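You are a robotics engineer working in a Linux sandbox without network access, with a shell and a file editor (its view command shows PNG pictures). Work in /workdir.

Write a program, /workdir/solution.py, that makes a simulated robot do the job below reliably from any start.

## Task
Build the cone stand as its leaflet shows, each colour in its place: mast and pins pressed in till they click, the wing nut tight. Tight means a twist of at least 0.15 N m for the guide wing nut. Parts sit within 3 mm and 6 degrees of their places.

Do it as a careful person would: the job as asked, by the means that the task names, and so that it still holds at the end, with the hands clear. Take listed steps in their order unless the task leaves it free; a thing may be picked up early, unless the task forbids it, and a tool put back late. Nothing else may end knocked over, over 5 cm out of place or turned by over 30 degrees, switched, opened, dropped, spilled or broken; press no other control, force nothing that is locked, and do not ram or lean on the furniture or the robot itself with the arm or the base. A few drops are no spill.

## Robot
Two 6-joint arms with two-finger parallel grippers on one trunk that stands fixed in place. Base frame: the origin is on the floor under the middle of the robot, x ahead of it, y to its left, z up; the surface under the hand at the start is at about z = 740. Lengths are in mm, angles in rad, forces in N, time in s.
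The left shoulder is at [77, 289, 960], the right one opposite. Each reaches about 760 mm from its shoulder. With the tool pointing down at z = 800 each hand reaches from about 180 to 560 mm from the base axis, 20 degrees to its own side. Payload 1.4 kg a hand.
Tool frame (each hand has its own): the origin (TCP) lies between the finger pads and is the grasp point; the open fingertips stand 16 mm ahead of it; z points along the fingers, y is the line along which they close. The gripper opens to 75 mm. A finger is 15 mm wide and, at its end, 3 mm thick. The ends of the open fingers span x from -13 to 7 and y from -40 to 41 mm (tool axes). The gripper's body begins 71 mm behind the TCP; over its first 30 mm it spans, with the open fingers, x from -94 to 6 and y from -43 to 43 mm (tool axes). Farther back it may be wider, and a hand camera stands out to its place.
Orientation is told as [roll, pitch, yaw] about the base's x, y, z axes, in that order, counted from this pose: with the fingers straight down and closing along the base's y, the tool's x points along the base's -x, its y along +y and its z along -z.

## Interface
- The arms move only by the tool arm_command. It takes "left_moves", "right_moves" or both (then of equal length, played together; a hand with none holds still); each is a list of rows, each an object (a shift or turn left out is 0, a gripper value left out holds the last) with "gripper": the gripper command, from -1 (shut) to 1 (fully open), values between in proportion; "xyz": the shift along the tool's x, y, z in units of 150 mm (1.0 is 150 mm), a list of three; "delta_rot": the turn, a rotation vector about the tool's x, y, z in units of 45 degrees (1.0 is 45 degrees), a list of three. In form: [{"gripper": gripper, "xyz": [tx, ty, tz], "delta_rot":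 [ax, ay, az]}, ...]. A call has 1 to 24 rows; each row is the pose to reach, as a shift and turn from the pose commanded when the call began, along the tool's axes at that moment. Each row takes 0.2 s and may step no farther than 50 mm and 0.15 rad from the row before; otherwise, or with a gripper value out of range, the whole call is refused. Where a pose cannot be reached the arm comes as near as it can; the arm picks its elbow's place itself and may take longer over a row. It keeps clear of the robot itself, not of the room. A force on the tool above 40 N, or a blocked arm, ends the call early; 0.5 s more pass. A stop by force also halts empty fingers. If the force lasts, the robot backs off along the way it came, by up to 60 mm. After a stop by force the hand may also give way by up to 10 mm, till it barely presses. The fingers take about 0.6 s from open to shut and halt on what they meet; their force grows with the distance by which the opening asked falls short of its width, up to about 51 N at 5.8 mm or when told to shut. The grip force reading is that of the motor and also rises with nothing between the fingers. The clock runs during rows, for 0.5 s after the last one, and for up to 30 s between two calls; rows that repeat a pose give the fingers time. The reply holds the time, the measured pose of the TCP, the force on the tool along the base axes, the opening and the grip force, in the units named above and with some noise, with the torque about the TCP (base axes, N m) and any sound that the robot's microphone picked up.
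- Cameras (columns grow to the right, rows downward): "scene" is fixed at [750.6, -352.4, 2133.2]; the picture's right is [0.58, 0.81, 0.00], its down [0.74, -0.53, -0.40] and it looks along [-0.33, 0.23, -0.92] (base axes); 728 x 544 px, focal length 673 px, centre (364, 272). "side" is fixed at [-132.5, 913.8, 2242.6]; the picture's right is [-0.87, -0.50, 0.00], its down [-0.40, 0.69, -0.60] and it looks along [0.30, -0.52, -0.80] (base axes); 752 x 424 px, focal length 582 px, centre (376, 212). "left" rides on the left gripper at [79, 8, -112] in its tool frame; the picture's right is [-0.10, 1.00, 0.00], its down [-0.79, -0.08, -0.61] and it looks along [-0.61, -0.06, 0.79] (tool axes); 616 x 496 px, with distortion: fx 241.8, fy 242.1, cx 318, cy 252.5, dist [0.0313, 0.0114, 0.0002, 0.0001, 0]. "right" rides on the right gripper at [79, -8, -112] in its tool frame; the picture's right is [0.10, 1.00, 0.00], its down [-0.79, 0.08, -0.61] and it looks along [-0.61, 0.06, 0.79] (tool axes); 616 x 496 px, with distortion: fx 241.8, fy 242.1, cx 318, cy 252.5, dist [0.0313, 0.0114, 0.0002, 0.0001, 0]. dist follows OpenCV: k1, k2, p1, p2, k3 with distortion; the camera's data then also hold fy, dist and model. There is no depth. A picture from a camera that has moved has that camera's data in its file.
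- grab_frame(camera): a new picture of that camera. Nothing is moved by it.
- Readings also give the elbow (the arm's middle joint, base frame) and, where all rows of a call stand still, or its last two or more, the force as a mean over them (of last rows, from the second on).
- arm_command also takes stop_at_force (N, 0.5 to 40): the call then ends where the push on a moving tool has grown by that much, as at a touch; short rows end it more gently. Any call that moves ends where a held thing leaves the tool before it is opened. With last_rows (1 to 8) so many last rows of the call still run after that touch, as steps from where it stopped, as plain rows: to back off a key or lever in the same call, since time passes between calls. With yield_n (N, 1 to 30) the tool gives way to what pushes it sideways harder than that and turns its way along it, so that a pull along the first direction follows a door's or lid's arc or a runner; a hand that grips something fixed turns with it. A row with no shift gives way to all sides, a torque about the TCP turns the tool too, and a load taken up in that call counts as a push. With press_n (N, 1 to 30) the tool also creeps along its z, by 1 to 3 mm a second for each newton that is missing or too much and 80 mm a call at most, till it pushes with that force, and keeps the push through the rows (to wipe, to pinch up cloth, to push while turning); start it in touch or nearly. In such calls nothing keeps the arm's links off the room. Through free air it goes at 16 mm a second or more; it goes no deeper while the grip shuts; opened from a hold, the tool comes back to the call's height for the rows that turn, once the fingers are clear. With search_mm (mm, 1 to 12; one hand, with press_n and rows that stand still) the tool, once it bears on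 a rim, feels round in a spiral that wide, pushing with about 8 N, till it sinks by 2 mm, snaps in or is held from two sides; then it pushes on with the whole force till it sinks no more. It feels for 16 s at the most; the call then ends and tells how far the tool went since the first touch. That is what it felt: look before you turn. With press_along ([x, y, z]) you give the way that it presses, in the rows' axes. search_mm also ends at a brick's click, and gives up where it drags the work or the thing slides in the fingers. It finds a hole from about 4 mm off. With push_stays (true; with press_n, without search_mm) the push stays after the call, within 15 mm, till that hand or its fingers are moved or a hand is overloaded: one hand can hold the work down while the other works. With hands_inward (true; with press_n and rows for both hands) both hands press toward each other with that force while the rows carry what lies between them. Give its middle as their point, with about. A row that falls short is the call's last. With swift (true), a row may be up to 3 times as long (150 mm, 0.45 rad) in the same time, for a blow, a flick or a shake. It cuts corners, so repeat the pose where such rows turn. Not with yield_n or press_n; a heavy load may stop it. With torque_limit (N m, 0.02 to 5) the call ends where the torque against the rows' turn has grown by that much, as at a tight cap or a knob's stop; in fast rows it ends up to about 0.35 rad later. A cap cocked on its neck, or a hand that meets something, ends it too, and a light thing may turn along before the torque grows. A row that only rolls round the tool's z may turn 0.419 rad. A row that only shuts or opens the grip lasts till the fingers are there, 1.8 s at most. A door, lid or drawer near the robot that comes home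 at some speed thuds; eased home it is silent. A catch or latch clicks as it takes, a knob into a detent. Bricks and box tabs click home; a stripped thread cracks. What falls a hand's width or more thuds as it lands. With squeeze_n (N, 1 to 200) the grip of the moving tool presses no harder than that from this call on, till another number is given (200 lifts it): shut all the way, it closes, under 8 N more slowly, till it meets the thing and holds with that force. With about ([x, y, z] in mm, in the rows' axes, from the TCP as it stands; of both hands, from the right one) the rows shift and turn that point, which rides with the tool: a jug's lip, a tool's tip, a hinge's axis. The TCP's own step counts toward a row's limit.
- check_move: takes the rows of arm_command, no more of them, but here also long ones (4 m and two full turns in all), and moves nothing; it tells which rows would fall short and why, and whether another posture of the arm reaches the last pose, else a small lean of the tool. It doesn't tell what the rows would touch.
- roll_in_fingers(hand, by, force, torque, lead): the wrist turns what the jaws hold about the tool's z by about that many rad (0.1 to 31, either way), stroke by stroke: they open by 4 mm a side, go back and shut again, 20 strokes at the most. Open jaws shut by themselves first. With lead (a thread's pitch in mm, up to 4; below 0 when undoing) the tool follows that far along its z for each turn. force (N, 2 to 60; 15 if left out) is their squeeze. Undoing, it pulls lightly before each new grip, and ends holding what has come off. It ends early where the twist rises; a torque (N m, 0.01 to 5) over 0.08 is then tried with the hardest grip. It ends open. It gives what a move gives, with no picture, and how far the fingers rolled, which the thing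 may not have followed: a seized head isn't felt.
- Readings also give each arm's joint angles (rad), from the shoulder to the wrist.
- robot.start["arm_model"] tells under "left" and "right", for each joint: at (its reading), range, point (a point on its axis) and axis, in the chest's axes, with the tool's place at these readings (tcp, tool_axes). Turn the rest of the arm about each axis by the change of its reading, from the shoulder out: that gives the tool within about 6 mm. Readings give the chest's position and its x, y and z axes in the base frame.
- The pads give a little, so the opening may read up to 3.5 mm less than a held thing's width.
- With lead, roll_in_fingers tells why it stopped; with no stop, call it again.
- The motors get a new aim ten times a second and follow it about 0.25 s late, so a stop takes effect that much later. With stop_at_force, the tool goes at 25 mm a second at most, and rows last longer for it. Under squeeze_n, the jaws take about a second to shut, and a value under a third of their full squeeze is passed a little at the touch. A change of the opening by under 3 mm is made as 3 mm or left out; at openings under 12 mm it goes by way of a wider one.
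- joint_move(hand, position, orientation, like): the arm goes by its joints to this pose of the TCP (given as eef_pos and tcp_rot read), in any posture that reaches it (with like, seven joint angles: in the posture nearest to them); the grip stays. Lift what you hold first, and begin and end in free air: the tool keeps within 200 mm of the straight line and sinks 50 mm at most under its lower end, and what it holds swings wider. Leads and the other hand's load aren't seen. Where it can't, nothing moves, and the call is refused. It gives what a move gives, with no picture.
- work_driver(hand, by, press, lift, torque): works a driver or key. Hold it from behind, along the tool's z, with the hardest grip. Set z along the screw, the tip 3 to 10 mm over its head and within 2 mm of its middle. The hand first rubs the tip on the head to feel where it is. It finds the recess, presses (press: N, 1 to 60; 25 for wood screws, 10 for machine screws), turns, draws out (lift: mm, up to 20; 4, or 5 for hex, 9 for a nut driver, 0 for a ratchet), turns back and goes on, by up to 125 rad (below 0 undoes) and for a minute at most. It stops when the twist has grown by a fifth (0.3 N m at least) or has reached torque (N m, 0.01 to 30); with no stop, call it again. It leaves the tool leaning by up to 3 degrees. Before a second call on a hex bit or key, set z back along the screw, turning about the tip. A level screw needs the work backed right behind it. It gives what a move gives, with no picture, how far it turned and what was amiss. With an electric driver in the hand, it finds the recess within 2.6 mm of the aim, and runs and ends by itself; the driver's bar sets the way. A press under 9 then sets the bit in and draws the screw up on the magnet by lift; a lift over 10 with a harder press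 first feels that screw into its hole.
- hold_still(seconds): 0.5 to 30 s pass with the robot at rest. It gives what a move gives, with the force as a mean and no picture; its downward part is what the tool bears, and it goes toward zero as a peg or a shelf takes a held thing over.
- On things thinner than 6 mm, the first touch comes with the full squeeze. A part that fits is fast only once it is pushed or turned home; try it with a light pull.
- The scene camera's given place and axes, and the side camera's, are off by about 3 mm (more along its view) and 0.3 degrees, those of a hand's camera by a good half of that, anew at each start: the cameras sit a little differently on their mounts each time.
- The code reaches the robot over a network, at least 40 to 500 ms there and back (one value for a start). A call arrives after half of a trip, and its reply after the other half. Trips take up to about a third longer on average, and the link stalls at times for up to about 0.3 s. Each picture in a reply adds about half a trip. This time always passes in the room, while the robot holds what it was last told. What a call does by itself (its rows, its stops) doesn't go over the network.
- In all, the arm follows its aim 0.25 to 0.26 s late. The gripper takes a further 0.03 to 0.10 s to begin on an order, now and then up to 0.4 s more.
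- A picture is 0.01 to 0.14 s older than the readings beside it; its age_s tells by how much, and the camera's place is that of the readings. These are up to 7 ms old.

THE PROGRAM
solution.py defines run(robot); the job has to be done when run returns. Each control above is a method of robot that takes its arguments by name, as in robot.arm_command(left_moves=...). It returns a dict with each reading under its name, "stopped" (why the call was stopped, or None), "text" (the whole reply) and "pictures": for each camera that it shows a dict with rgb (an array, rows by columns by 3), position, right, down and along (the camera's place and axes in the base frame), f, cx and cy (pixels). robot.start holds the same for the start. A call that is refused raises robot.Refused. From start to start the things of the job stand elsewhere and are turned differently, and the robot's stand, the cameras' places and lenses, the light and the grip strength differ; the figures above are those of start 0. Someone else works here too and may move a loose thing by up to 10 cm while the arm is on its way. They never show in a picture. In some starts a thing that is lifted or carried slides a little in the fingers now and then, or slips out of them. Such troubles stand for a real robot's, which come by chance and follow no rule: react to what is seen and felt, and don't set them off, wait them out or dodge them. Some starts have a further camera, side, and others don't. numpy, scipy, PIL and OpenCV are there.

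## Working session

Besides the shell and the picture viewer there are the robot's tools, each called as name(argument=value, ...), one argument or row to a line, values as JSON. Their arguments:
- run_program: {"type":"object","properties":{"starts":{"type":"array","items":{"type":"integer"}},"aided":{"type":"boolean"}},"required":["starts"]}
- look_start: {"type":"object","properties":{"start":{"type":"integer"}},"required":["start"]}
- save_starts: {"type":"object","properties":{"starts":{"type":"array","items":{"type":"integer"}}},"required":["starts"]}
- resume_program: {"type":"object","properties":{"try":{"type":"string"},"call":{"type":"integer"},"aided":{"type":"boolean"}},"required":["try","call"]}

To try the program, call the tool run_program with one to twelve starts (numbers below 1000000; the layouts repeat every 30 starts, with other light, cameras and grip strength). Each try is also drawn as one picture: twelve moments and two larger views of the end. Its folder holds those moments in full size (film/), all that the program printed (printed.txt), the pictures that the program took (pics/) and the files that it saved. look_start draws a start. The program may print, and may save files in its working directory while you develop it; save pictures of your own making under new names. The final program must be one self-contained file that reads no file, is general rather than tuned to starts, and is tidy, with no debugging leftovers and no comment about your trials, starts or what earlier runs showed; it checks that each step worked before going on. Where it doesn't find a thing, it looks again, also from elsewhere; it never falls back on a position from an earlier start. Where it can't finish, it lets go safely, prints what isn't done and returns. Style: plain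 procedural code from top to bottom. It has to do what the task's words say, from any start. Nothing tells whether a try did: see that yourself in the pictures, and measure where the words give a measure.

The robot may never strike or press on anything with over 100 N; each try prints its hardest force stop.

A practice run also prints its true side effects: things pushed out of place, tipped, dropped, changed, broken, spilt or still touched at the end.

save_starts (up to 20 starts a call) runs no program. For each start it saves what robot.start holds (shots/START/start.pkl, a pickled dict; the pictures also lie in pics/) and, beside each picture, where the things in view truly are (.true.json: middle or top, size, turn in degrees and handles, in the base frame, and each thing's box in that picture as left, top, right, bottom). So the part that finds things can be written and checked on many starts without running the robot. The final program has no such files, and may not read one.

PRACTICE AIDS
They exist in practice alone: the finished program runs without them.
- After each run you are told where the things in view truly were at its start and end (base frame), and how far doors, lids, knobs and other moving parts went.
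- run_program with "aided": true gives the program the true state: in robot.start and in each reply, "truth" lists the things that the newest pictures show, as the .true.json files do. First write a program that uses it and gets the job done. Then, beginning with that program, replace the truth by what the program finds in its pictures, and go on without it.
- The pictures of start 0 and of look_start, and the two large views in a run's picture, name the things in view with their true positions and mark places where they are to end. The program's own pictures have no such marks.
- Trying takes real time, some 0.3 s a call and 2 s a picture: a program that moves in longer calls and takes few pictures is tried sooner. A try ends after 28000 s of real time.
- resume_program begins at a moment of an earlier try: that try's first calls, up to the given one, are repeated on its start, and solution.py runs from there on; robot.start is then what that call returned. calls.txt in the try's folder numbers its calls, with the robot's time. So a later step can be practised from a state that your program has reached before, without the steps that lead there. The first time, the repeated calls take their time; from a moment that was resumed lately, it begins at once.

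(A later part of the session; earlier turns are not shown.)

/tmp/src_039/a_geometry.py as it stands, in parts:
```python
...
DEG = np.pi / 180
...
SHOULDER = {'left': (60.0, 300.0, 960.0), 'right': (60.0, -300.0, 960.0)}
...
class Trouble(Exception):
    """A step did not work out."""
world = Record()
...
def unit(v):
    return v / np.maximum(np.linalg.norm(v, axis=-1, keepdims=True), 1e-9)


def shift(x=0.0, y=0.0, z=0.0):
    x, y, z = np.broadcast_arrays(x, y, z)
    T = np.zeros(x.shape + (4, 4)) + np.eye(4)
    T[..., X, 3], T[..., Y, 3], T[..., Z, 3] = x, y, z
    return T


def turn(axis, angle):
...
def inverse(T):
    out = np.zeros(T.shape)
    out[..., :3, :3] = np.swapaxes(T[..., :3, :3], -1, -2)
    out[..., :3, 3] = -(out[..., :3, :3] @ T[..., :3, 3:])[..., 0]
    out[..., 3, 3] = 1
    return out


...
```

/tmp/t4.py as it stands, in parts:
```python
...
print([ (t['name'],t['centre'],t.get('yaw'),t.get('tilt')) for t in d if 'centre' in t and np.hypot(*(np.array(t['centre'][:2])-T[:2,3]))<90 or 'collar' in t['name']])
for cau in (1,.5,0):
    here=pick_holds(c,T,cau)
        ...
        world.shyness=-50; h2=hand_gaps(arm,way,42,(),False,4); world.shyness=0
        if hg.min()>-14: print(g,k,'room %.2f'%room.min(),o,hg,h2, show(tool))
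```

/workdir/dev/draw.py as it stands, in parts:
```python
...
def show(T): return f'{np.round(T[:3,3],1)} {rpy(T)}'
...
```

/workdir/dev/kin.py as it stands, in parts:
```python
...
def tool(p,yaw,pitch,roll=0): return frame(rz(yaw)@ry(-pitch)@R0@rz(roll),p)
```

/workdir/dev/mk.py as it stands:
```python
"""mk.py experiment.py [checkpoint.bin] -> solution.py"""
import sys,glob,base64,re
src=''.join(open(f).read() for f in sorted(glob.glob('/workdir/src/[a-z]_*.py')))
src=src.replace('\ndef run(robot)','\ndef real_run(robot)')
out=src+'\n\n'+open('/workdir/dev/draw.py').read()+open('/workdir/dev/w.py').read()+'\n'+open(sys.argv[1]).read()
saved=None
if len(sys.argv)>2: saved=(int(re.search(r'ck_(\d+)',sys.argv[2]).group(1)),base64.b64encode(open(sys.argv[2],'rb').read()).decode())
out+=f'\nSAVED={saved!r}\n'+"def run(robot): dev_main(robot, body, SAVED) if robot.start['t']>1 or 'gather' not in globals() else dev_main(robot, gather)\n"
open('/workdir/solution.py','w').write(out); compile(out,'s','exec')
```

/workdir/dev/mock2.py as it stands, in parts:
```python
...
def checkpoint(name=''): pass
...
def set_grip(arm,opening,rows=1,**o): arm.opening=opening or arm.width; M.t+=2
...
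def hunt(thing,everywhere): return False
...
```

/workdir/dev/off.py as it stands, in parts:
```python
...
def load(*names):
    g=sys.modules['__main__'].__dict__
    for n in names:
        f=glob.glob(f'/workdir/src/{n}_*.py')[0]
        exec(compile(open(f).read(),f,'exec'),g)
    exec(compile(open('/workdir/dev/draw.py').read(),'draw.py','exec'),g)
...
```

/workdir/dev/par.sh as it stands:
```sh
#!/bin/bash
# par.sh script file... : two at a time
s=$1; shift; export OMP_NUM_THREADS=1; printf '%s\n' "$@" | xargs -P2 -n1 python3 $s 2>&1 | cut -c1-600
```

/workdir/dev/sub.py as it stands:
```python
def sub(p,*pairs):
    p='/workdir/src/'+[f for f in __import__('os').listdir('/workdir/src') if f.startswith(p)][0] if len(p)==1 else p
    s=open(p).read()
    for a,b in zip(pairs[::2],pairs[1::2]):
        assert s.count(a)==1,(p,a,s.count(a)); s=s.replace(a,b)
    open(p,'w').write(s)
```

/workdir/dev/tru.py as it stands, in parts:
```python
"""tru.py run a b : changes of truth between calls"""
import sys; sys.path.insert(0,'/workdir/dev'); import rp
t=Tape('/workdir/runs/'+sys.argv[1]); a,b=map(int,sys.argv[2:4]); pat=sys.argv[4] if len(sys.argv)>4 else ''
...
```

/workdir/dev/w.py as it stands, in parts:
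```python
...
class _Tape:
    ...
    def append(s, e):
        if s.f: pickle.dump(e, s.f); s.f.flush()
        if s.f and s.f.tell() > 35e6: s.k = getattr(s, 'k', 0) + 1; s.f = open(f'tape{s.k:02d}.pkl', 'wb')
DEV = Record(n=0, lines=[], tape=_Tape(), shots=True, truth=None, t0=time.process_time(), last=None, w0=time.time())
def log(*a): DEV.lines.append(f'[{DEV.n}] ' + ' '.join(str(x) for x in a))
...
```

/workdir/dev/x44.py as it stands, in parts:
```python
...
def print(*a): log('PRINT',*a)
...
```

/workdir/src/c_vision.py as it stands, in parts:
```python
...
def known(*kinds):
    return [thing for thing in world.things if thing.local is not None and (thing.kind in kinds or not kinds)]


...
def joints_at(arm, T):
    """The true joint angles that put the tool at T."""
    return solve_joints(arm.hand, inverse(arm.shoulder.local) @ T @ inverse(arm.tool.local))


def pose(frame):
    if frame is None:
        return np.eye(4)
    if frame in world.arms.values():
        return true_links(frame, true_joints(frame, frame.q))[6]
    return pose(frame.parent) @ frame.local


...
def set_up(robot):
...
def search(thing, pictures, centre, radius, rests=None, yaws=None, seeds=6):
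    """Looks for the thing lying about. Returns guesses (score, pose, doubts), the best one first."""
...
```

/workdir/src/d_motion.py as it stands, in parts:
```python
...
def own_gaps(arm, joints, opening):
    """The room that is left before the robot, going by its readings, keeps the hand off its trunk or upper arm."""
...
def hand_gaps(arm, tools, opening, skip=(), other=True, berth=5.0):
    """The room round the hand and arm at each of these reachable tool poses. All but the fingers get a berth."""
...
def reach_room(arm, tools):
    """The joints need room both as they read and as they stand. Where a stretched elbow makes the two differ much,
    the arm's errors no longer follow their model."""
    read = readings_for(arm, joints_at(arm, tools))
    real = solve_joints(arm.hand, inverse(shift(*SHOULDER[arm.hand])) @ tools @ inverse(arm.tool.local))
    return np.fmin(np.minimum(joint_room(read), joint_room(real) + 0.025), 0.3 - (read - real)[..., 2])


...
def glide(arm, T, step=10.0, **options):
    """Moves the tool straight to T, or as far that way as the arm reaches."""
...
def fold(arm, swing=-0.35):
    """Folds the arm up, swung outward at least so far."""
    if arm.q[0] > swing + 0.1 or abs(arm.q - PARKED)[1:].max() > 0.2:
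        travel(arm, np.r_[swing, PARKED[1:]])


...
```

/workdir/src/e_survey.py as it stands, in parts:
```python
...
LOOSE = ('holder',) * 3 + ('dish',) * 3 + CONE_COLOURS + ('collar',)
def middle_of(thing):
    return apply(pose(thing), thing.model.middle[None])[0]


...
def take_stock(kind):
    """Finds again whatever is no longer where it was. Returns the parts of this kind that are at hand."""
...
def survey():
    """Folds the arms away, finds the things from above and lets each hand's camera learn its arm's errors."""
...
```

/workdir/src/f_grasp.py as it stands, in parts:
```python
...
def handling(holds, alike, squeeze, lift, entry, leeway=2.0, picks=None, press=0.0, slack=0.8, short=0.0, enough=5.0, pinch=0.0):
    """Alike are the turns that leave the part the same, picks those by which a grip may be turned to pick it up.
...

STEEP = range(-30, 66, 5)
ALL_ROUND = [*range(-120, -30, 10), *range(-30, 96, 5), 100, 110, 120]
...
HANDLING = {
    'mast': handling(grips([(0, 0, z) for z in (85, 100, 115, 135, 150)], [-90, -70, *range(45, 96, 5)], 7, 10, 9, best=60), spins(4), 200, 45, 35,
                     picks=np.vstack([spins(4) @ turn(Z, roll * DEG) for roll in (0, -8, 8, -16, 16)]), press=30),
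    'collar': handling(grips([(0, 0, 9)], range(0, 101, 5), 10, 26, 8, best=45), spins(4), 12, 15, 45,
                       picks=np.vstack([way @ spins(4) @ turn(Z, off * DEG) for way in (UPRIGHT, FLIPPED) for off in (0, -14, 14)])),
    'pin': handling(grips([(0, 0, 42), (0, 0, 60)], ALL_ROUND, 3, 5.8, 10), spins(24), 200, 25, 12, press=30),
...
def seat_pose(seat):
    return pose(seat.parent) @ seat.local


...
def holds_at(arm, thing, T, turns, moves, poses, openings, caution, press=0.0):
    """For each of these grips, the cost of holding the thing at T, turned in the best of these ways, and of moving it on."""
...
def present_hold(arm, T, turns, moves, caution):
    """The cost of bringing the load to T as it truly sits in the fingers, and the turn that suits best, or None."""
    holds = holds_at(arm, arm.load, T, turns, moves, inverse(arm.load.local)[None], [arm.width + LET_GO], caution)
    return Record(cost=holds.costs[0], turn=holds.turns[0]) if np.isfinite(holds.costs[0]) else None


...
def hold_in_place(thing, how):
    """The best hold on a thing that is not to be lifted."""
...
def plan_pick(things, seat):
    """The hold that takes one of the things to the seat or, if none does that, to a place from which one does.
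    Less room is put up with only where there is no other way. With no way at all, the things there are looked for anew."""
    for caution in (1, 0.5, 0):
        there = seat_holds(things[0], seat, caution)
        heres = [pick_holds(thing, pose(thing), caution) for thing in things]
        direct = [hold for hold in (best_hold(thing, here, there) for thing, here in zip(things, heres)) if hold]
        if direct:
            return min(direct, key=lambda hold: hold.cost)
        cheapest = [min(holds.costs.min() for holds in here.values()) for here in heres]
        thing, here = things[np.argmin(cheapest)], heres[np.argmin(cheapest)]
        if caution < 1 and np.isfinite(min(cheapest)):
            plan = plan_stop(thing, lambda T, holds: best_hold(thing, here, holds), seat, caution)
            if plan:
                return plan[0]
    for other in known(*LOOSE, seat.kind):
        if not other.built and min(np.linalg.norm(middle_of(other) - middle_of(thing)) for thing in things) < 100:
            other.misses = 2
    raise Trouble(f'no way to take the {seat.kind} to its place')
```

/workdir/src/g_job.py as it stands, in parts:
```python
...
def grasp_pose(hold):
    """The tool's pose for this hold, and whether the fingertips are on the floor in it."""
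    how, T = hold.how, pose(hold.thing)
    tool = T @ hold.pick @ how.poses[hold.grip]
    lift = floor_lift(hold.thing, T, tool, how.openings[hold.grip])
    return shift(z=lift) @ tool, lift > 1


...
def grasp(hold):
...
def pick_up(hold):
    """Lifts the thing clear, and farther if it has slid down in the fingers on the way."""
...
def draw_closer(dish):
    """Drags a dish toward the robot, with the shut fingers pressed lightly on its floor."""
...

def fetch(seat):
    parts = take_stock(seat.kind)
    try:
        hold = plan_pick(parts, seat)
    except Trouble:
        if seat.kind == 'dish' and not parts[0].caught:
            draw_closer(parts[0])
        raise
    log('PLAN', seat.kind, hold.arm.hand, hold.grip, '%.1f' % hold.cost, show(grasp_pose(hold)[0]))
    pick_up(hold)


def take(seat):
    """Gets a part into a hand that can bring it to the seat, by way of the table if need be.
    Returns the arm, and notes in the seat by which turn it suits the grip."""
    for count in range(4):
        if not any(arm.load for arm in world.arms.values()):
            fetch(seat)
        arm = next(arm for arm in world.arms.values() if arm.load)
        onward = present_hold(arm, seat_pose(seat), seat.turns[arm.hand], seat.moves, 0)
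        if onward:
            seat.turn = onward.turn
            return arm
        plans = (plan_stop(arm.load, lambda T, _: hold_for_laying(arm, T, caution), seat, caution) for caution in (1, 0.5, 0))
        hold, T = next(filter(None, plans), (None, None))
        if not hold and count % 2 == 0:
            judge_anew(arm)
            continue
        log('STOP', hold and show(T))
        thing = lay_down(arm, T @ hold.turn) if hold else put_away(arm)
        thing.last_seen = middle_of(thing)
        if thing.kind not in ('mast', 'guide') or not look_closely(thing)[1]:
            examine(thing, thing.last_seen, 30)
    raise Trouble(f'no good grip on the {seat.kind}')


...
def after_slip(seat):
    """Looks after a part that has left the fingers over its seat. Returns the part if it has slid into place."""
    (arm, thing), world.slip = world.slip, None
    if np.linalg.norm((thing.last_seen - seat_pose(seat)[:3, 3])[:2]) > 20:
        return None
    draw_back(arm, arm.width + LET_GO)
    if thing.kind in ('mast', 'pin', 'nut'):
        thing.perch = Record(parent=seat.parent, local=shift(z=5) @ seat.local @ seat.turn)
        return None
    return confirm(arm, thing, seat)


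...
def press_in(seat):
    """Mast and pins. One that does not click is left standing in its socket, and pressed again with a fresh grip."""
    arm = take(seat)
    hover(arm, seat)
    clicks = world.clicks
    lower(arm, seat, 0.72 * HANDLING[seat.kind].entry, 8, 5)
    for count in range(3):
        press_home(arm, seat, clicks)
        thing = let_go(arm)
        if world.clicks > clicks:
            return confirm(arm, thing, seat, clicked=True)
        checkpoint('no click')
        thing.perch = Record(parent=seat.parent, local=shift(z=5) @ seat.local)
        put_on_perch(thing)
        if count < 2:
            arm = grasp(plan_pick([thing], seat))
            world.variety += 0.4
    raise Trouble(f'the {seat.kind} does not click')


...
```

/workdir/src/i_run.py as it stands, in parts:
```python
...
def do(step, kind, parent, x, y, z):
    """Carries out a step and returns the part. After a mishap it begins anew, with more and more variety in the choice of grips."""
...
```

```bash
cd /workdir; ls runs/04[012]*/guard.pkl; cat > /tmp/t5.py <<'EOF'
import sys; sys.path.insert(0,'/workdir/dev'); import rp, glob, pickle, re
ck0('/workdir/runs/029_start1/ck_0019.bin'); world.variety=0; world.shyness=0
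np.set_printoptions(precision=1,suppress=True,linewidth=200)
def readings_for(arm,j): return j
for f in glob.glob('/workdir/runs/04[012]*/guard.pkl'):
    d=pickle.load(open(f,'rb')); r=[]; kinds={}
    for hand,q,text in d:
        k=re.sub(r'[-\d.]+','N',text)[:230]; kinds[k]=kinds.get(k,0)+1
    print(f,len(d)); [print('  ',v,k) for k,v in sorted(kinds.items(),key=lambda x:-x[1])[:4]]
    for hand,q,text in d:
        m=re.search(r'[Rr]ows? (\d+)',text)
        g=own_gaps(world.arms[hand],q,75)
        r.append((g[int(m.group(1))-1],1) if m and 'body' in text else (g.min(),0))
    r=np.array(r); print('trip',(r[:,1]==1).sum(),np.percentile(r[r[:,1]==1,0],[1,10,25,50,75,90,99])); 
    if (r[:,1]==0).any(): print('none',np.percentile(r[r[:,1]==0,0],[1,10,25,50,75,90,99]))
EOF
OMP_NUM_THREADS=1 python3 /tmp/t5.py; grep -h "robot's body" runs/03[2-9]*/log.txt runs/04[34]*/log.txt | cut -c1-220 | head
```

```text
runs/041_start99/guard.pkl
runs/042_start99/guard.pkl
/workdir/runs/042_start99/guard.pkl 500
   100 every row is in reach
   28 right hand would fall short: row N, N, N, N, N (row N: the arm would meet the robot's body; short by N mm and N rad; no clear posture reaches the last pose from here; it does with the tool turned by [N, N, N] rad about the base ax
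   25 right hand would fall short: row N, N (row N: the arm would meet the robot's body; short by N mm and N rad; no clear posture reaches the last pose from here; it does with the tool turned by [N, N, N] rad about the base axes)
   23 right hand would fall short: row N, N, N (row N: the arm would meet the robot's body; short by N mm and N rad; no clear posture reaches the last pose from here; it does with the tool turned by [N, N, N] rad about the base axes)
trip 400 [-19.8 -14.7 -11.1  -8.3  -6.4  -3.9   8.3]
none [-15.9 -12.8  -6.6  -3.3   1.5   3.3   6.2]
/workdir/runs/041_start99/guard.pkl 620
   101 every row is in reach
   19 right hand would fall short: row N, N, N, N, N, N, N (row N: the arm would meet the robot's body; short by N mm and N rad; no clear posture reaches the last pose from here)
   19 right hand would fall short: row N, N, N, N, N, N, N, N, N (row N: the arm would meet the robot's body; short by N mm and N rad; no clear posture reaches the last pose from here)
   18 right hand would fall short: row N, N, N, N, N, N, N, N, N, N, N, N (row N: the arm would meet the robot's body; short by N mm and N rad; no clear posture reaches the last pose from here)
trip 507 [-16.6 -12.6 -10.7  -8.2  -5.3  -2.5   0.8]
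none [-42.2 -18.8  -4.4   1.6  10.9  20.8  30. ]
[568]     r 16  t 888.5 [240.3, -287.7, 835.0] F [0.9, 0.8, 0.3] M [0.01, -0.04, -0.01] w 56.8 0.0 right hand out of reach, approached as far as the arm can: row 15 (row 15: the arm would meet the robot's body; short by 
[569]     r 2  t 889.4 [239.0, -288.1, 834.7] F [2.5, 1.1, -0.9] M [0.02, 0.0, 0.05] w 56.8 0.2 right hand out of reach, approached as far as the arm can: row 1 (row 1: the arm would meet the robot's body; short by 4.0 m
[570]     r 2  t 890.3 [238.8, -288.4, 834.7] F [3.8, 1.0, -1.0] M [0.03, 0.0, -0.02] w 56.8 0.0 right hand out of reach, approached as far as the arm can: row 1 (row 1: the arm would meet the robot's body; short by 5.0 
[881]     l 4  t 1565.4 [243.1, -244.0, 780.5] F [-2.0, 4.0, 2.7] M [0.02, 0.05, -0.05] w 47.2 0.2 left hand out of reach, approached as far as the arm can: row 1 (row 1: the arm would meet the robot's body; short by 6.0
[883]     l 5  t 1566.8 [243.0, -244.0, 780.6] F [-1.0, 4.6, 2.2] M [0.04, 0.08, -0.03] w 47.2 0.0 left hand out of reach, approached as far as the arm can: row 1 (row 1: the arm would meet the robot's body; short by 14.
[884]     l 9  t 1567.8 [243.0, -244.0, 780.6] F [-1.2, 4.0, 3.1] M [0.02, 0.09, -0.05] w 47.2 0.0 left hand out of reach, approached as far as the arm can: row 1 (row 1: the arm would meet the robot's body; short by 10.
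[885]     l 9  t 1568.8 [243.0, -244.0, 780.6] F [-1.4, 4.2, 2.9] M [0.05, 0.04, -0.05] w 47.2 0.1 left hand out of reach, approached as far as the arm can: row 1 (row 1: the arm would meet the robot's body; short by 10.
[886]     l 9  t 1569.7 [243.0, -244.0, 780.6] F [-1.4, 4.2, 2.8] M [0.0, 0.05, -0.05] w 47.2 0.1 left hand out of reach, approached as far as the arm can: row 1 (row 1: the arm would meet the robot's body; short by 10.0
[887]     l 9  t 1570.7 [243.0, -244.0, 780.6] F [-1.5, 3.2, 2.4] M [0.02, 0.1, -0.02] w 47.2 0.0 left hand out of reach, approached as far as the arm can: row 1 (row 1: the arm would meet the robot's body; short by 10.0
[888]     l 15  t 1571.8 [243.0, -244.0, 780.6] F [-0.8, 3.8, 1.7] M [-0.04, 0.05, -0.05] w 47.2 0.1 left hand out of reach, approached as far as the arm can: row 1 (row 1: the arm would meet the robot's body; short by 8
```

```bash
cd /workdir; cat > /tmp/e5.py <<'EOF'
import sys; sys.path.insert(0,'/workdir/dev')
from sub import sub
sub('d','''own_gaps(arm, joints, opening) - berth, ''','''own_gaps(arm, joints, opening) + 8 - 2 * berth, ''')
sub('f',
'''REACH_IN = 40.0
''','''CAUTIONS = 1, 0.5, 0, -0.5
REACH_IN = 40.0
''',
'''    way = np.stack([tools @ shift(z=-back) for back in (0, REACH_IN / 2, REACH_IN)]''',
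'''    way = np.stack([tools @ shift(z=-back) for back in np.linspace(0, REACH_IN * min(1 + caution, 1), 3)]''',
'''             + 6 * np.maximum(bends - 0.42, 0))''','''             + 6 * np.maximum(bends - 0.42, 0) - 0.3 * np.minimum(gaps, 0))''',
'''    for caution in (1, 0.5, 0):
        holds = {''','''    for caution in CAUTIONS:
        holds = {''',
'''    for caution in (1, 0.5, 0):
        there =''','''    for caution in CAUTIONS:
        there =''',
'''    how = HANDLING[thing.kind]
    return {hand: holds_at(arm, thing, seat_pose(seat)''','''    how, caution = HANDLING[thing.kind], max(caution, 0)
    return {hand: holds_at(arm, thing, seat_pose(seat)''')
sub('g',
'''for caution in (1, 0.5, 0))''','''for caution in CAUTIONS)''',
'''def close_on(hold):''','''def stand_off(arm, tool):
    """Where the hand comes from and goes to: straight back or, if it has no room for that, more upward or outward."""
    back, outward = -tool[:3, Z], unit((tool[:3, 3] - SHOULDER[arm.hand]) * (1, 1, 0))
    ways = np.vstack([np.linspace(back, (0, 0, 1), 4), back + 0.3 * outward, back + (0.3, 0, 0)])
    ends = shift(*(REACH_IN * unit(ways)).T) @ tool
    room = np.minimum(reach_room(arm, ends), -0.01)
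    ends = ends[room == room.max()]
    return ends[np.argmax(np.minimum(hand_gaps(arm, ends, arm.opening, other=False, berth=4), -2))]


def close_on(hold):''',
'''joints_at(arm, planned @ shift(z=-REACH_IN))''','''joints_at(arm, stand_off(arm, planned))''',
'''    """Opens the fingers and draws them straight back or, if the arm cannot do that, more upward."""
    set_grip(arm, opening)
    ends = shift(*(REACH_IN * unit(np.linspace(-pose(arm.tool)[:3, Z], (0, 0, 1), 4))).T) @ pose(arm.tool)
    glide(arm, ends[np.argmax(np.minimum(reach_room(arm, ends), -0.01))], 7)
''','''    set_grip(arm, opening)
    glide(arm, stand_off(arm, pose(arm.tool)), 7)
''')
EOF
python3 /tmp/e5.py; python3 dev/mk.py dev/job.py; sed -n '/^def joint_room/,/^def /p' src/a_geometry.py; V=1 dev/par.sh dev/mock2.py /workdir/runs/029_start1/ck_0019.bin /workdir/runs/039_start117/ck_0020.bin /workdir/runs/044_start3/ck_0019.bin /workdir/runs/039_start119/ck_0018.bin
```

```text
def joint_room(q):
    """How far the joints stay from their limits and the arm from being stretched out."""
    room = np.minimum(np.minimum(q - JOINT_LOW, JOINT_HIGH - q).min(-1), 0.4 * (q[..., 2] - 0.35))
    return np.nan_to_num(room, nan=-1.0)


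def joint_axes(hand, frames):
029_start1 cpu 25 robot 1004 mas:r32/1.6 col:r0/2.3 gap-3 gap-4 STOP col:r7/1.2 pin:r19/0.6 pin:r59/0.8 pin:r19/0.6 dis:r11/1.0 dis:l13/1.1 dis:r16/1.5 pad:r11/1.3 pad:r13/1.4 pad:r11/1.3 hol:r19/0.8 hol:r21/1.0 hol:r18/0.9 gol:l19/0.7 blu:l22/1.0 whi:r22/0.9 gui:r12/1.0 was:r12/1.1 strokes19
039_start117 cpu 27 robot 988 mas:l1/3.5 mas:r6/2.4 gap-2 col:r8/1.2 pin:r19/0.6 pin:r59/0.7 pin:r19/0.6 dis:r11/1.0 dis:r13/1.1 dis:r15/1.6 pad:r11/1.3 pad:r11/1.5 hol:r19/0.8 hol:r21/1.0 hol:r14/1.5 gol:l19/0.7 blu:l21/0.9 whi:r22/0.8 gui:r89/2.5 was:r11/1.2 strokes19
039_start119 cpu 20 robot 980 mas:r57/1.4 col:r8/1.2 pin:r19/0.6 pin:r21/0.8 pin:r19/0.7 dis:r11/1.0 dis:l14/1.2 [dish: no way to take the dish to its place] dis:l16/1.9 pad:r11/1.3 pad:r14/1.4 pad:r11/1.3 hol:r19/0.9 hol:r24/1.1 hol:r18/0.9 gol:l22/0.9 blu:l24/1.0 whi:r23/0.9 gui:r14/1.0 was:r14/1.2 strokes19
044_start3 cpu 26 robot 1020 mas:l9/2.3 col:r9/1.2 pin:r19/0.6 pin:r21/0.7 pin:r19/0.7 dis:r11/1.0 dis:l11/1.1 dis:r3/1.7 pad:r11/1.3 pad:l16/1.5 pad:r11/1.4 hol:r19/0.8 hol:l21/1.0 hol:r14/1.6 gol:l19/0.7 blu:l22/0.9 whi:r22/0.8 gui:r87/2.2 gui:r13/1.5 gap-2 was:r11/1.2 strokes19
```

```bash
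cd /workdir; cat > dev/x45.py <<'EOF'
def body(robot):
    DEV.cap=600; set_up(robot); survey(); checkpoint('survey'); base=world.base
    far=[d for d in known('dish') if middle_of(d)[0]>730]
    if far:
        pin=do(press_in,'pin',base,0,95,20)
        for d in known('dish'): d.built=d is not far[0]
        do(slip_on,'dish',pin,0,0,8)
    else:
        mast=do(press_in,'mast',base,75,0,11)
        do(slide_collar,'collar',mast,0,0,34)
    for a in world.arms.values(): fold(a)
EOF
python3 dev/mk.py dev/x45.py; cat src/[a-z]_*.py > /tmp/all.py; python3 -m pyflakes /tmp/all.py 2>&1 | grep -v "'log'\|'show'\|'checkpoint'\|'sig'" | head
```

```text
python3.13: No module named pyflakes
```

run_program(
  starts=[1,117,119],
  aided=true,
)

```text
start 1: the program ran to its end; ended at 131 s after 66 calls; force stops 0; side effects: none; picture: runs/045_start1/film.png
truly, at the start (base frame, mm): stand base middle [480.0, -98.0, 762.0], turned -89.0 degrees; cone dish middle [228.0, 158.0, 748.0], turned -5.0 degrees; felt pad middle [365.0, -313.0, 760.0], turned -180.0 degrees; cone holder middle [456.0, -352.0, 773.0], turned 3.0 degrees; topstitch cone middle [476.0, 266.0, 798.0], turned -101.0 degrees; cone dish middle [357.0, 126.0, 748.0], turned 170.0 degrees; felt pad middle [365.0, -385.0, 760.0], turned -180.0 degrees; cone holder middle [484.0, -534.0, 765.0], turned -141.0 degrees; topstitch cone middle [624.0, 270.0, 798.0], turned 153.0 degrees; cone dish middle [513.0, 135.0, 748.0], turned -170.0 degrees; felt pad middle [365.0, -457.0, 760.0], turned -180.0 degrees; cone holder middle [285.0, -318.0, 773.0], turned 39.0 degrees; topstitch cone middle [254.0, 267.0, 798.0], turned -135.0 degrees; mast collar middle [230.0, -426.0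, 751.0], turned 80.0 degrees; thread guide middle [326.0, -74.0, 758.0], turned -86.0 degrees; brass washer middle [285.0, -385.0, 758.0], turned -180.0 degrees
truly, at the end (base frame, mm): stand base middle [480.0, -98.0, 762.0], turned -89.0 degrees; cone dish middle [228.0, 158.0, 748.0], turned -5.0 degrees; felt pad middle [365.0, -313.0, 760.0], turned -180.0 degrees; cone holder middle [456.0, -352.0, 773.0], turned 3.0 degrees; topstitch cone middle [476.0, 266.0, 798.0], turned -101.0 degrees; cone dish middle [357.0, 126.0, 748.0], turned 170.0 degrees; felt pad middle [365.0, -385.0, 760.0], turned -180.0 degrees; cone holder middle [484.0, -534.0, 765.0], turned -141.0 degrees; topstitch cone middle [624.0, 270.0, 798.0], turned 153.0 degrees; cone dish middle [513.0, 135.0, 748.0], turned -170.0 degrees; felt pad middle [365.0, -457.0, 760.0], turned -180.0 degrees; cone holder middle [285.0, -318.0, 773.0], turned 39.0 degrees; topstitch cone middle [254.0, 267.0, 798.0], turned -135.0 degrees; mast collar middle [230.0, -426.0, 751.0], turned 80.0 degrees; thread guide middle [326.0, -74.0, 758.0], turned -86.0 degrees; brass washer middle [285.0, -385.0, 758.0], turned -180.0 degrees
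collar: no way to take the collar to its place
collar: no way to take the collar to its place
collar: no way to take the collar to its place
collar: no way to take the collar to its place
collar: no way to take the collar to its place
collar: no way to take the collar to its place
collar: no way to take the collar to its place
collar: no way to take the collar to its place
Traceback (most recent call last):
  File "solution.py", line 2767, in dev_main
    body(spy)
    ~~~~^^^^^
  File "solution.py", line 2784, in body
    do(slide_collar,'collar',mast,0,0,34)
    ~~^^^^^^^^^^^^^^^^^^^^^^^^^^^^^^^^^^^
  File "solution.py", line 2649, in do
    raise Trouble(f'the {kind} is not in its place')
<run_path>.Trouble: the collar is not in its place

start 117: the program ran to its end; ended at 192 s after 102 calls; force stops 0; side effects: none; picture: runs/045_start117/film.png
truly, at the start (base frame, mm): stand base middle [439.0, -96.0, 762.0], turned -89.0 degrees; cone dish middle [227.0, 140.0, 748.0], turned 164.0 degrees; felt pad middle [315.0, -313.0, 760.0], turned 180.0 degrees; cone holder middle [220.0, -264.0, 770.0], turned 176.0 degrees; topstitch cone middle [423.0, 241.0, 798.0], turned 158.0 degrees; cone dish middle [354.0, 118.0, 748.0], turned -173.0 degrees; felt pad middle [315.0, -385.0, 760.0], turned 180.0 degrees; cone holder middle [401.0, -451.0, 773.0], turned 91.0 degrees; topstitch cone middle [607.0, 214.0, 798.0], turned 171.0 degrees; cone dish middle [471.0, 118.0, 748.0], turned -169.0 degrees; felt pad middle [315.0, -457.0, 760.0], turned 180.0 degrees; cone holder middle [428.0, -517.0, 765.0], turned -90.0 degrees; topstitch cone middle [267.0, 253.0, 798.0], turned 175.0 degrees; mast collar middle [296.0, -242.0, 747.0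], turned 49.0 degrees; thread guide middle [300.0, -97.0, 753.0], turned -87.0 degrees; brass washer middle [235.0, -385.0, 758.0], turned 180.0 degrees
truly, at the end (base frame, mm): stand base middle [439.0, -96.0, 762.0], turned -89.0 degrees; cone dish middle [227.0, 140.0, 748.0], turned 164.0 degrees; felt pad middle [315.0, -313.0, 760.0], turned 180.0 degrees; cone holder middle [218.0, -262.0, 769.0], turned 175.0 degrees; topstitch cone middle [423.0, 241.0, 798.0], turned 158.0 degrees; cone dish middle [354.0, 118.0, 748.0], turned -173.0 degrees; felt pad middle [315.0, -385.0, 760.0], turned 180.0 degrees; cone holder middle [401.0, -451.0, 773.0], turned 91.0 degrees; topstitch cone middle [607.0, 214.0, 798.0], turned 171.0 degrees; cone dish middle [471.0, 118.0, 748.0], turned -169.0 degrees; felt pad middle [315.0, -457.0, 760.0], turned 180.0 degrees; cone holder middle [428.0, -517.0, 765.0], turned -90.0 degrees; topstitch cone middle [267.0, 253.0, 798.0], turned 175.0 degrees; mast collar middle [485.0, -95.0, 792.0], turned 2.0 degrees; thread guide middle [300.0, -97.0, 753.0], turned -87.0 degrees; cone pin middle [480.0, -317.0, 798.0], turned 180.0 degrees

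start 119: the program ran to its end; ended at 205 s after 119 calls; force stops 0; side effects: none; picture: runs/045_start119/film.png
truly, at the start (base frame, mm): stand base middle [534.0, -116.0, 762.0], turned -92.0 degrees; cone dish middle [403.0, 107.0, 748.0], turned -77.0 degrees; felt pad middle [415.0, -313.0, 760.0], turned 180.0 degrees; cone holder middle [687.0, -399.0, 765.0], turned 99.0 degrees; topstitch cone middle [461.0, 221.0, 798.0], turned 180.0 degrees; cone dish middle [758.0, 233.0, 748.0], turned -99.0 degrees; felt pad middle [415.0, -385.0, 760.0], turned 180.0 degrees; cone holder middle [315.0, -325.0, 773.0], turned 126.0 degrees; topstitch cone middle [546.0, 236.0, 798.0], turned -169.0 degrees; cone dish middle [548.0, 108.0, 748.0], turned 15.0 degrees; felt pad middle [415.0, -457.0, 760.0], turned 180.0 degrees; cone holder middle [513.0, -409.0, 773.0], turned -12.0 degrees; topstitch cone middle [332.0, 261.0, 798.0], turned 112.0 degrees; mast collar middle [545.0, -513.0, 747.0], turned -47.0 degrees; thread guide middle [382.0, -77.0, 758.0], turned -82.0 degrees; brass washer middle [335.0, -385.0, 758.0], turned 180.0 degrees
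truly, at the end (base frame, mm): stand base middle [534.0, -116.0, 762.0], turned -92.0 degrees; cone dish middle [403.0, 107.0, 748.0], turned -77.0 degrees; felt pad middle [415.0, -313.0, 760.0], turned -180.0 degrees; cone holder middle [687.0, -399.0, 765.0], turned 99.0 degrees; topstitch cone middle [461.0, 221.0, 798.0], turned 180.0 degrees; cone dish middle [507.0, -21.0, 776.0], turned -168.0 degrees; felt pad middle [415.0, -385.0, 760.0], turned -180.0 degrees; cone holder middle [315.0, -325.0, 773.0], turned 126.0 degrees; topstitch cone middle [546.0, 236.0, 798.0], turned -169.0 degrees; cone dish middle [547.0, 107.0, 748.0], turned 16.0 degrees; felt pad middle [415.0, -457.0, 760.0], turned -180.0 degrees; cone holder middle [513.0, -409.0, 773.0], turned -12.0 degrees; topstitch cone middle [332.0, 261.0, 798.0], turned 112.0 degrees; mast collar middle [545.0, -513.0, 747.0], turned -47.0 degrees; thread guide middle [382.0, -77.0, 758.0], turned -82.0 degrees; brass washer middle [335.0, -385.0, 758.0], turned -180.0 degrees
dish: no way to take the dish to its place
```

```bash
cd /workdir; grep "STEP\|PLAN\|TROUBLE\|HUNT\|STOP\|CHECKP" runs/045_start1/log.txt | cut -c1-100 | head -12;  grep "STEP\|PLAN\|TROUBLE\|HUNT\|STOP\|body\|CONFIRM" runs/045_start117/log.txt | cut -c1-120; f=$(ls runs/045_start1/ck_*.bin | tail -1); sed -i "s#ck0('[^']*')#ck0('/workdir/$f')#; s/for cau in (1,.5,0)/for cau in CAUTIONS/; s/hg.min()>-14/hg.min()>-16/" /tmp/t4.py; OMP_NUM_THREADS=1 python3 /tmp/t4.py
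```

```text
[20] CHECKPOINT survey cpu 18 wall 76 MB 211
[32] PLAN mast right 57 1.5 [ 241.3 -116.5  762.6] [180.  -30.   94.3]
[48] CHECKPOINT above mast cpu 21 wall 126 MB 211
[59] TROUBLE no way to take the collar to its place 
[59] CHECKPOINT trouble cpu 22 wall 151 MB 211
[60] TROUBLE no way to take the collar to its place 
[60] CHECKPOINT trouble cpu 22 wall 153 MB 211
[61] TROUBLE no way to take the collar to its place 
[61] CHECKPOINT trouble cpu 23 wall 154 MB 211
[62] TROUBLE no way to take the collar to its place 
[62] CHECKPOINT trouble cpu 24 wall 156 MB 211
[63] TROUBLE no way to take the collar to its place 
[32] PLAN mast right 58 2.1 [ 210.2 -105.1  763.2] [-171.2  -24.9   97.4]
[62] CONFIRM mast 0.83/108 0.21 [-0.1  0.5  0.7] [-0.1 -0.1  0.7] [0.46 0.39 0.52 0.16 0.53 1.11]
[63] PLAN collar right 8 1.2 [ 292.  -247.5  757.3] [-180.    40.  -117.4]
[100] CONFIRM collar 0.87/52 0.55 [ 0.2  0.5 -0.7] [-0.1  0.8  0.9] [0.68 0.41 0.55 0.91 1.72 1.56]
[ 228.5 -426.8  743.7] [-16.2  -1.3  80.4]
trunk [  35.    0. 1348.] [49.05]
table [ 613. -321.  725.] [10.43]
board [ 392. -386.  751.] [15.69]
[('mast collar', [230.0, -426.0, 751.0], 80.0, 19), ('brass washer', [285.0, -385.0, 758.0], -180.0, 0)]
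1 {'left': array([], dtype=int64), 'right': array([], dtype=int64)}
0.5 {'left': array([], dtype=int64), 'right': array([], dtype=int64)}
0 {'left': array([], dtype=int64), 'right': array([], dtype=int64)}
-0.5 {'left': array([], dtype=int64), 'right': array([], dtype=int64)}
0 0 room 0.09 [ -9.8  -15.29 -14.37  -9.68] [ -9.8  -15.29 -14.37  -9.68] [-3.7  -8.55 -8.96 -2.96] [ 223.3 -425.4  762.9] [-163.8    1.3  -99.6]
0 4 room 0.17 [ -6.03 -11.52 -13.65  -5.92] [ -6.03 -11.52 -13.65  -5.92] [ 0.66 -4.92 -8.08  0.66] [ 223.6 -425.4  763. ] [-164.5    5.2 -113.1]
0 10 room 0.31 [-10.45 -15.91 -13.85 -10.29] [-10.45 -15.91 -13.85 -10.29] [-5.62 -9.62 -8.68 -4.03] [ 223.2 -427.3  763. ] [163.9   2.6  93.8]
1 2 room 0.29 [-11.68 -15.26 -13.56 -11.82] [-11.68 -15.26 -13.56 -11.82] [-7.34 -9.55 -8.72 -7.34] [ 223.1 -426.5  763.1] [163.8   3.5  79. ]
1 4 room 0.19 [ -9.3  -15.49 -14.14  -9.19] [ -9.3  -15.49 -14.14  -9.19] [-2.33 -8.57 -8.58 -2.33] [ 223.2 -426.2  763.3] [-164.4   10.  -111.8]
3 2 room 0.17 [-14.99 -15.69 -15.08 -12.31] [-14.99 -15.69 -15.08 -12.31] [ -8.58 -10.25 -10.02  -7.38] [ 223.5 -424.7  763.7] [163.3  13.1  76.1]
```

```bash
cd /workdir; cat > /tmp/e6.py <<'EOF'
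import sys; sys.path.insert(0,'/workdir/dev')
from sub import sub
sub('f',
''' With no way at all, the things there are looked for anew."""''',''' With no way at all, None."""''',
'''    for other in known(*LOOSE, seat.kind):
        if not other.built and min(np.linalg.norm(middle_of(other) - middle_of(thing)) for thing in things) < 100:
            other.misses = 2
    raise Trouble(f'no way to take the {seat.kind} to its place')
''','''    return None
''',
'''STEEP = range(-30, 66, 5)''','''def askew(how):
    """The same grips, tilted sideways about their points. They only do for moving a part to a better place."""
    points = shift(z=how.aheads)
    holds = [hold for roll in (-20, -10, 10, 20) for hold in zip(how.poses @ points @ turn(X, roll * DEG) @ inverse(points), how.aheads,
                                                                 how.widths + 1, how.openings + 3, how.costs + abs(roll) / 40)]
    return handling(holds, how.picks, how.squeeze, how.lift, how.entry)


STEEP = range(-30, 66, 5)''')
s=open('/workdir/src/g_job.py').read()
a=s.index('def fetch(seat):'); b=s.index('def take(seat):')
s=s[:a]+'''def fetch(seat):
    """Picks a part up, and returns whether the grip is a proper one. If there is no way to the part,
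    the things there are looked for anew. Failing that, it is dragged closer or taken askew."""
    for count in range(3):
        parts = take_stock(seat.kind)
        hold, middle = plan_pick(parts, seat), middle_of(parts[0])
        log('PLAN', seat.kind, hold and (hold.arm.hand, int(hold.grip), '%.1f' % hold.cost, show(grasp_pose(hold)[0])))
        if hold:
            pick_up(hold)
            return True
        if count == 0:
            for other in known(*LOOSE, seat.kind):
                if not (other.built or other.caught) and np.linalg.norm(middle_of(other) - middle) < 100:
                    hunt(other, everywhere=False)
        elif seat.kind == 'dish' and not parts[0].caught:
            draw_closer(parts[0])
        elif seat.kind in ('collar', 'holder', 'washer', 'nut'):
            pick_up(hold_in_place(parts[0], askew(HANDLING[seat.kind])))
            return False
    raise Trouble(f'no way to take the {seat.kind} to its place')


'''+s[b:]
open('/workdir/src/g_job.py','w').write(s)
sub('g','''        if not any(arm.load for arm in world.arms.values()):
            fetch(seat)
''','''        proper = any(arm.load for arm in world.arms.values()) or fetch(seat)
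''','''        onward = present_hold(''','''        onward = proper and present_hold(''',
'''        if not hold and count % 2 == 0:''','''        if proper and not hold and count % 2 == 0:''',
'''        if count < 2:
            arm = grasp(plan_pick([thing], seat))
            world.variety += 0.4
''','''        hold = count < 2 and plan_pick([thing], seat)
        if not hold:
            break
        arm = grasp(hold)
        world.variety += 0.4
''')
EOF
python3 /tmp/e6.py; python3 dev/mk.py dev/job.py; V=1 dev/par.sh dev/mock2.py /workdir/runs/045_start1/ck_0020.bin; python3 dev/mk.py dev/x45.py
```

```text
045_start1 cpu 22 robot 962 mas:r6/1.2 col:r10/2.9 gap-3 gap-8 gap-9 pin:r19/0.6 pin:r59/0.8 pin:r19/0.6 dis:r11/1.0 dis:l13/1.1 dis:r15/1.3 pad:r11/1.3 pad:r13/1.4 pad:r11/1.3 hol:r19/0.8 hol:r21/1.0 hol:r18/0.9 gol:l19/0.7 blu:l23/1.0 whi:r22/0.9 gui:r12/1.0 was:r12/1.2 strokes19
```

run_program(
  starts=[1,31],
  aided=true,
)

```text
start 1: the program ran to its end; ended at 277 s after 155 calls; force stops 0; side effects: none; picture: runs/046_start1/film.png
truly, at the start (base frame, mm): stand base middle [480.0, -98.0, 762.0], turned -89.0 degrees; cone dish middle [228.0, 158.0, 748.0], turned -5.0 degrees; felt pad middle [365.0, -313.0, 760.0], turned -180.0 degrees; cone holder middle [456.0, -352.0, 773.0], turned 3.0 degrees; topstitch cone middle [476.0, 266.0, 798.0], turned -101.0 degrees; cone dish middle [357.0, 126.0, 748.0], turned 170.0 degrees; felt pad middle [365.0, -385.0, 760.0], turned -180.0 degrees; cone holder middle [484.0, -534.0, 765.0], turned -141.0 degrees; topstitch cone middle [624.0, 270.0, 798.0], turned 153.0 degrees; cone dish middle [513.0, 135.0, 748.0], turned -170.0 degrees; felt pad middle [365.0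, -457.0, 760.0], turned -180.0 degrees; cone holder middle [285.0, -318.0, 773.0], turned 39.0 degrees; topstitch cone middle [254.0, 267.0, 798.0], turned -135.0 degrees; mast collar middle [230.0, -426.0, 751.0], turned 80.0 degrees; thread guide middle [326.0, -74.0, 758.0], turned -86.0 degrees; brass washer middle [285.0, -385.0, 758.0], turned -180.0 degrees
truly, at the end (base frame, mm): stand base middle [480.0, -98.0, 762.0], turned -89.0 degrees; cone dish middle [228.0, 158.0, 748.0], turned -5.0 degrees; felt pad middle [365.0, -313.0, 760.0], turned -180.0 degrees; cone holder middle [456.0, -352.0, 773.0], turned 3.0 degrees; topstitch cone middle [476.0, 266.0, 798.0], turned -101.0 degrees; cone dish middle [357.0, 126.0, 748.0], turned 170.0 degrees; felt pad middle [365.0, -385.0, 760.0], turned -180.0 degrees; cone holder middle [484.0, -534.0, 765.0], turned -141.0 degrees; topstitch cone middle [624.0, 270.0, 798.0], turned 153.0 degrees; cone dish middle [513.0, 135.0, 748.0], turned -170.0 degrees; felt pad middle [365.0, -457.0, 760.0], turned -180.0 degrees; cone holder middle [285.0, -318.0, 773.0], turned 39.0 degrees; topstitch cone middle [254.0, 267.0, 798.0], turned -135.0 degrees; mast collar middle [526.0, -96.0, 792.0], turned 93.0 degrees; thread guide middle [326.0, -74.0, 758.0], turned -86.0 degrees; cone pin middle [530.0, -317.0, 798.0], turned -180.0 degrees

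start 31: the program ran to its end; ended at 416 s after 256 calls; force stops 0; side effects: none; picture: runs/046_start31/film.png
truly, at the start (base frame, mm): stand base middle [480.0, -98.0, 762.0], turned -89.0 degrees; cone dish middle [228.0, 158.0, 748.0], turned -5.0 degrees; felt pad middle [365.0, -313.0, 760.0], turned -180.0 degrees; cone holder middle [456.0, -352.0, 773.0], turned 3.0 degrees; topstitch cone middle [476.0, 266.0, 798.0], turned -101.0 degrees; cone dish middle [357.0, 126.0, 748.0], turned 170.0 degrees; felt pad middle [365.0, -385.0, 760.0], turned -180.0 degrees; cone holder middle [484.0, -534.0, 765.0], turned -141.0 degrees; topstitch cone middle [624.0, 270.0, 798.0], turned 153.0 degrees; cone dish middle [513.0, 135.0, 748.0], turned -170.0 degrees; felt pad middle [365.0, -457.0, 760.0], turned -180.0 degrees; cone holder middle [285.0, -318.0, 773.0], turned 39.0 degrees; topstitch cone middle [254.0, 267.0, 798.0], turned -134.0 degrees; mast collar middle [230.0, -426.0, 751.0], turned 80.0 degrees; thread guide middle [326.0, -74.0, 758.0], turned -86.0 degrees; brass washer middle [285.0, -385.0, 758.0], turned -180.0 degrees
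truly, at the end (base frame, mm): stand base middle [480.0, -98.0, 762.0], turned -89.0 degrees; cone dish middle [228.0, 158.0, 748.0], turned -5.0 degrees; felt pad middle [365.0, -313.0, 760.0], turned 180.0 degrees; cone holder middle [456.0, -352.0, 773.0], turned 3.0 degrees; topstitch cone middle [476.0, 266.0, 798.0], turned -101.0 degrees; cone dish middle [357.0, 126.0, 748.0], turned 170.0 degrees; felt pad middle [365.0, -385.0, 760.0], turned 180.0 degrees; cone holder middle [484.0, -534.0, 765.0], turned -141.0 degrees; topstitch cone middle [624.0, 270.0, 798.0], turned 153.0 degrees; cone dish middle [513.0, 135.0, 748.0], turned -170.0 degrees; felt pad middle [365.0, -457.0, 760.0], turned 180.0 degrees; cone holder middle [285.0, -318.0, 773.0], turned 39.0 degrees; topstitch cone middle [254.0, 267.0, 798.0], turned -134.0 degrees; mast collar middle [526.0, -96.0, 792.0], turned -2.0 degrees; thread guide middle [326.0, -74.0, 758.0], turned -86.0 degrees; brass washer middle [285.0, -385.0, 758.0], turned -180.0 degrees
collar: the hand does not get to the collar
```

```bash
cd /workdir; for r in runs/046*; do echo $r; grep "STEP\|PLAN\|TROUBLE\|HUNT\|STOP\|body\|CONFIRM\|in hand" $r/log.txt | cut -c1-120; done
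```

```text
runs/046_start1
[30] PLAN mast ('right', 57, '1.5', '[ 240.7 -117.5  762.6] [180.  -30.   94.3]')
[39] in hand [-0.5  0.  -0.1] [-0.  -0.2  0.1] [1.75 0.45 0.68 0.18 0.59 0.75]
[42] in hand [-0.6 -0.1  0.1] [ 0.  -0.2 -0. ] [1.86 0.42 0.73 0.16 0.64 0.76]
[44] in hand [-0.7 -0.1  0.2] [ 0.  -0.1 -0.1] [1.95 0.42 0.77 0.16 0.68 0.76]
[54] in hand [-0.2 -0.1  0.9] [-0.  -1.6  0.1] [1.29 0.62 0.71 0.23 0.43 0.72]
[81] CONFIRM mast 0.84/115 0.36 [-0.1  0.4  0.1] [ 0.1  0.2 -0.1] [0.46 0.35 0.48 0.15 0.59 1.09]
[82] PLAN collar None
[82] HUNT collar
[89] PLAN collar None
[100] in hand [-2.2 -0.5  8.7] [-1.3 14.4  2.3] [0.86 0.49 1.15 0.61 1.31 0.78]
[102] in hand [-1.9 -0.8  7.3] [-2.3 16.1  2.6] [0.71 0.32 0.68 0.55 0.99 0.65]
[102] STOP [ 350. -225.  740.] [0. 0. 0.]
[104] in hand [-1.6 -0.9  6.6] [-3.1 15.9  2.5] [0.66 0.29 0.6  0.51 0.84 0.6 ]
[115] PLAN collar ('right', 7, '1.1', '[ 341.8 -225.6  757.6] [ 179.8   34.7 -164.8]')
[124] in hand [ 0.9 -0.  -0.9] [0.1 0.5 0.2] [0.61 0.22 0.3  0.58 0.82 0.73]
[127] in hand [ 0.8  0.  -0.8] [0.2 0.7 0.2] [0.62 0.19 0.3  0.5  0.77 0.68]
[129] in hand [ 0.6  0.  -0.6] [0.2 0.9 0.2] [0.64 0.18 0.3  0.46 0.73 0.65]
[142] in hand [3.3 0.1 1.7] [-0.2 -0.7 -1.4] [1.79 0.25 1.1  0.67 4.93 0.95]
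[153] CONFIRM collar 0.89/52 0.68 [ 0.2  0.5 -1. ] [-0.2  0.1 -0.7] [0.68 0.4  0.53 0.87 1.7  1.54]
runs/046_start31
[31] PLAN mast ('right', 57, '1.5', '[ 244.2 -115.3  762.4] [179.9 -29.9  94.1]')
[39] in hand [0.1 0.  1.6] [-0.1 -0.2  0.3] [1.76 0.47 0.69 0.2  0.6  0.75]
[42] in hand [-0.  -0.1  1.8] [ 0.  -0.4  0. ] [1.88 0.44 0.73 0.18 0.65 0.76]
[45] in hand [-0.1 -0.2  1.9] [ 0.1 -0.5 -0. ] [1.97 0.43 0.78 0.17 0.69 0.76]
[56] in hand [ 1.3 -0.2  2.6] [-0.1 -5.5 -1.5] [2.82 2.55 1.16 0.96 0.99 0.96]
[113] in hand [ 1.1 -0.2  2.7] [-0.1 -5.3 -1.5] [2.51 2.41 1.02 0.9  0.88 0.86]
[173] CONFIRM mast 0.83/123 0.24 [ 0.1 -0.   0.2] [-0.   0.4 -0.1] [0.46 0.34 0.46 0.14 0.68 1.1 ]
[174] PLAN collar ('right', 0, '2.6', '[ 226.2 -425.8  761.2] [-168.2    2.5 -112.9]')
[177]     r 4  t 293.5 [223.5, -428.2, 785.2] F [0.9, 1.7, 0.9] M [-0.04, 0.0, -0.04] w 42.4 0.0 right hand out of reach
[179]     r 3  t 294.4 [223.4, -428.6, 784.6] F [0.3, 1.6, 2.2] M [-0.02, 0.09, -0.03] w 42.4 0.1 right hand out of reac
[180]     r 5  t 295.2 [223.3, -428.6, 784.6] F [0.1, 1.1, 1.9] M [0.0, 0.03, -0.08] w 42.4 0.1 right hand out of reach,
[182] TROUBLE the hand does not get to the collar 
[183] PLAN collar None
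[183] HUNT collar
[190] PLAN collar None
[201] in hand [-3.  -0.4 -1.5] [-0.8 -1.2  0.7] [0.42 0.3  0.53 0.62 0.92 0.68]
[201] STOP [ 350. -225.  740.] [0. 0. 0.]
[204] in hand [-3.1 -0.7 -1.2] [-1.4 -2.1  0.9] [0.41 0.29 0.54 0.59 0.81 0.58]
[214] PLAN collar ('right', 8, '1.6', '[ 352.3 -230.9  756.8] [179.5  40.2 -89.2]')
[225] in hand [-0.2 -0.1 -0.1] [-0.1 -0.1 -0. ] [0.57 0.23 0.24 0.58 0.84 0.75]
[228] in hand [-0.2 -0.1 -0.1] [-0.1 -0.  -0. ] [0.6  0.2  0.25 0.5  0.79 0.71]
[230] in hand [-0.3 -0.  -0. ] [-0.1  0.1 -0. ] [0.63 0.19 0.25 0.46 0.76 0.69]
[240] in hand [0.8 0.  0.8] [-0.1 -0.5  0.1] [1.43 0.2  0.69 0.44 3.   0.69]
[254] CONFIRM collar 0.90/52 0.33 [-0.1  0.6 -1. ] [-0.5  1.  -0.1] [0.68 0.4  0.53 0.9  1.72 1.55]
```

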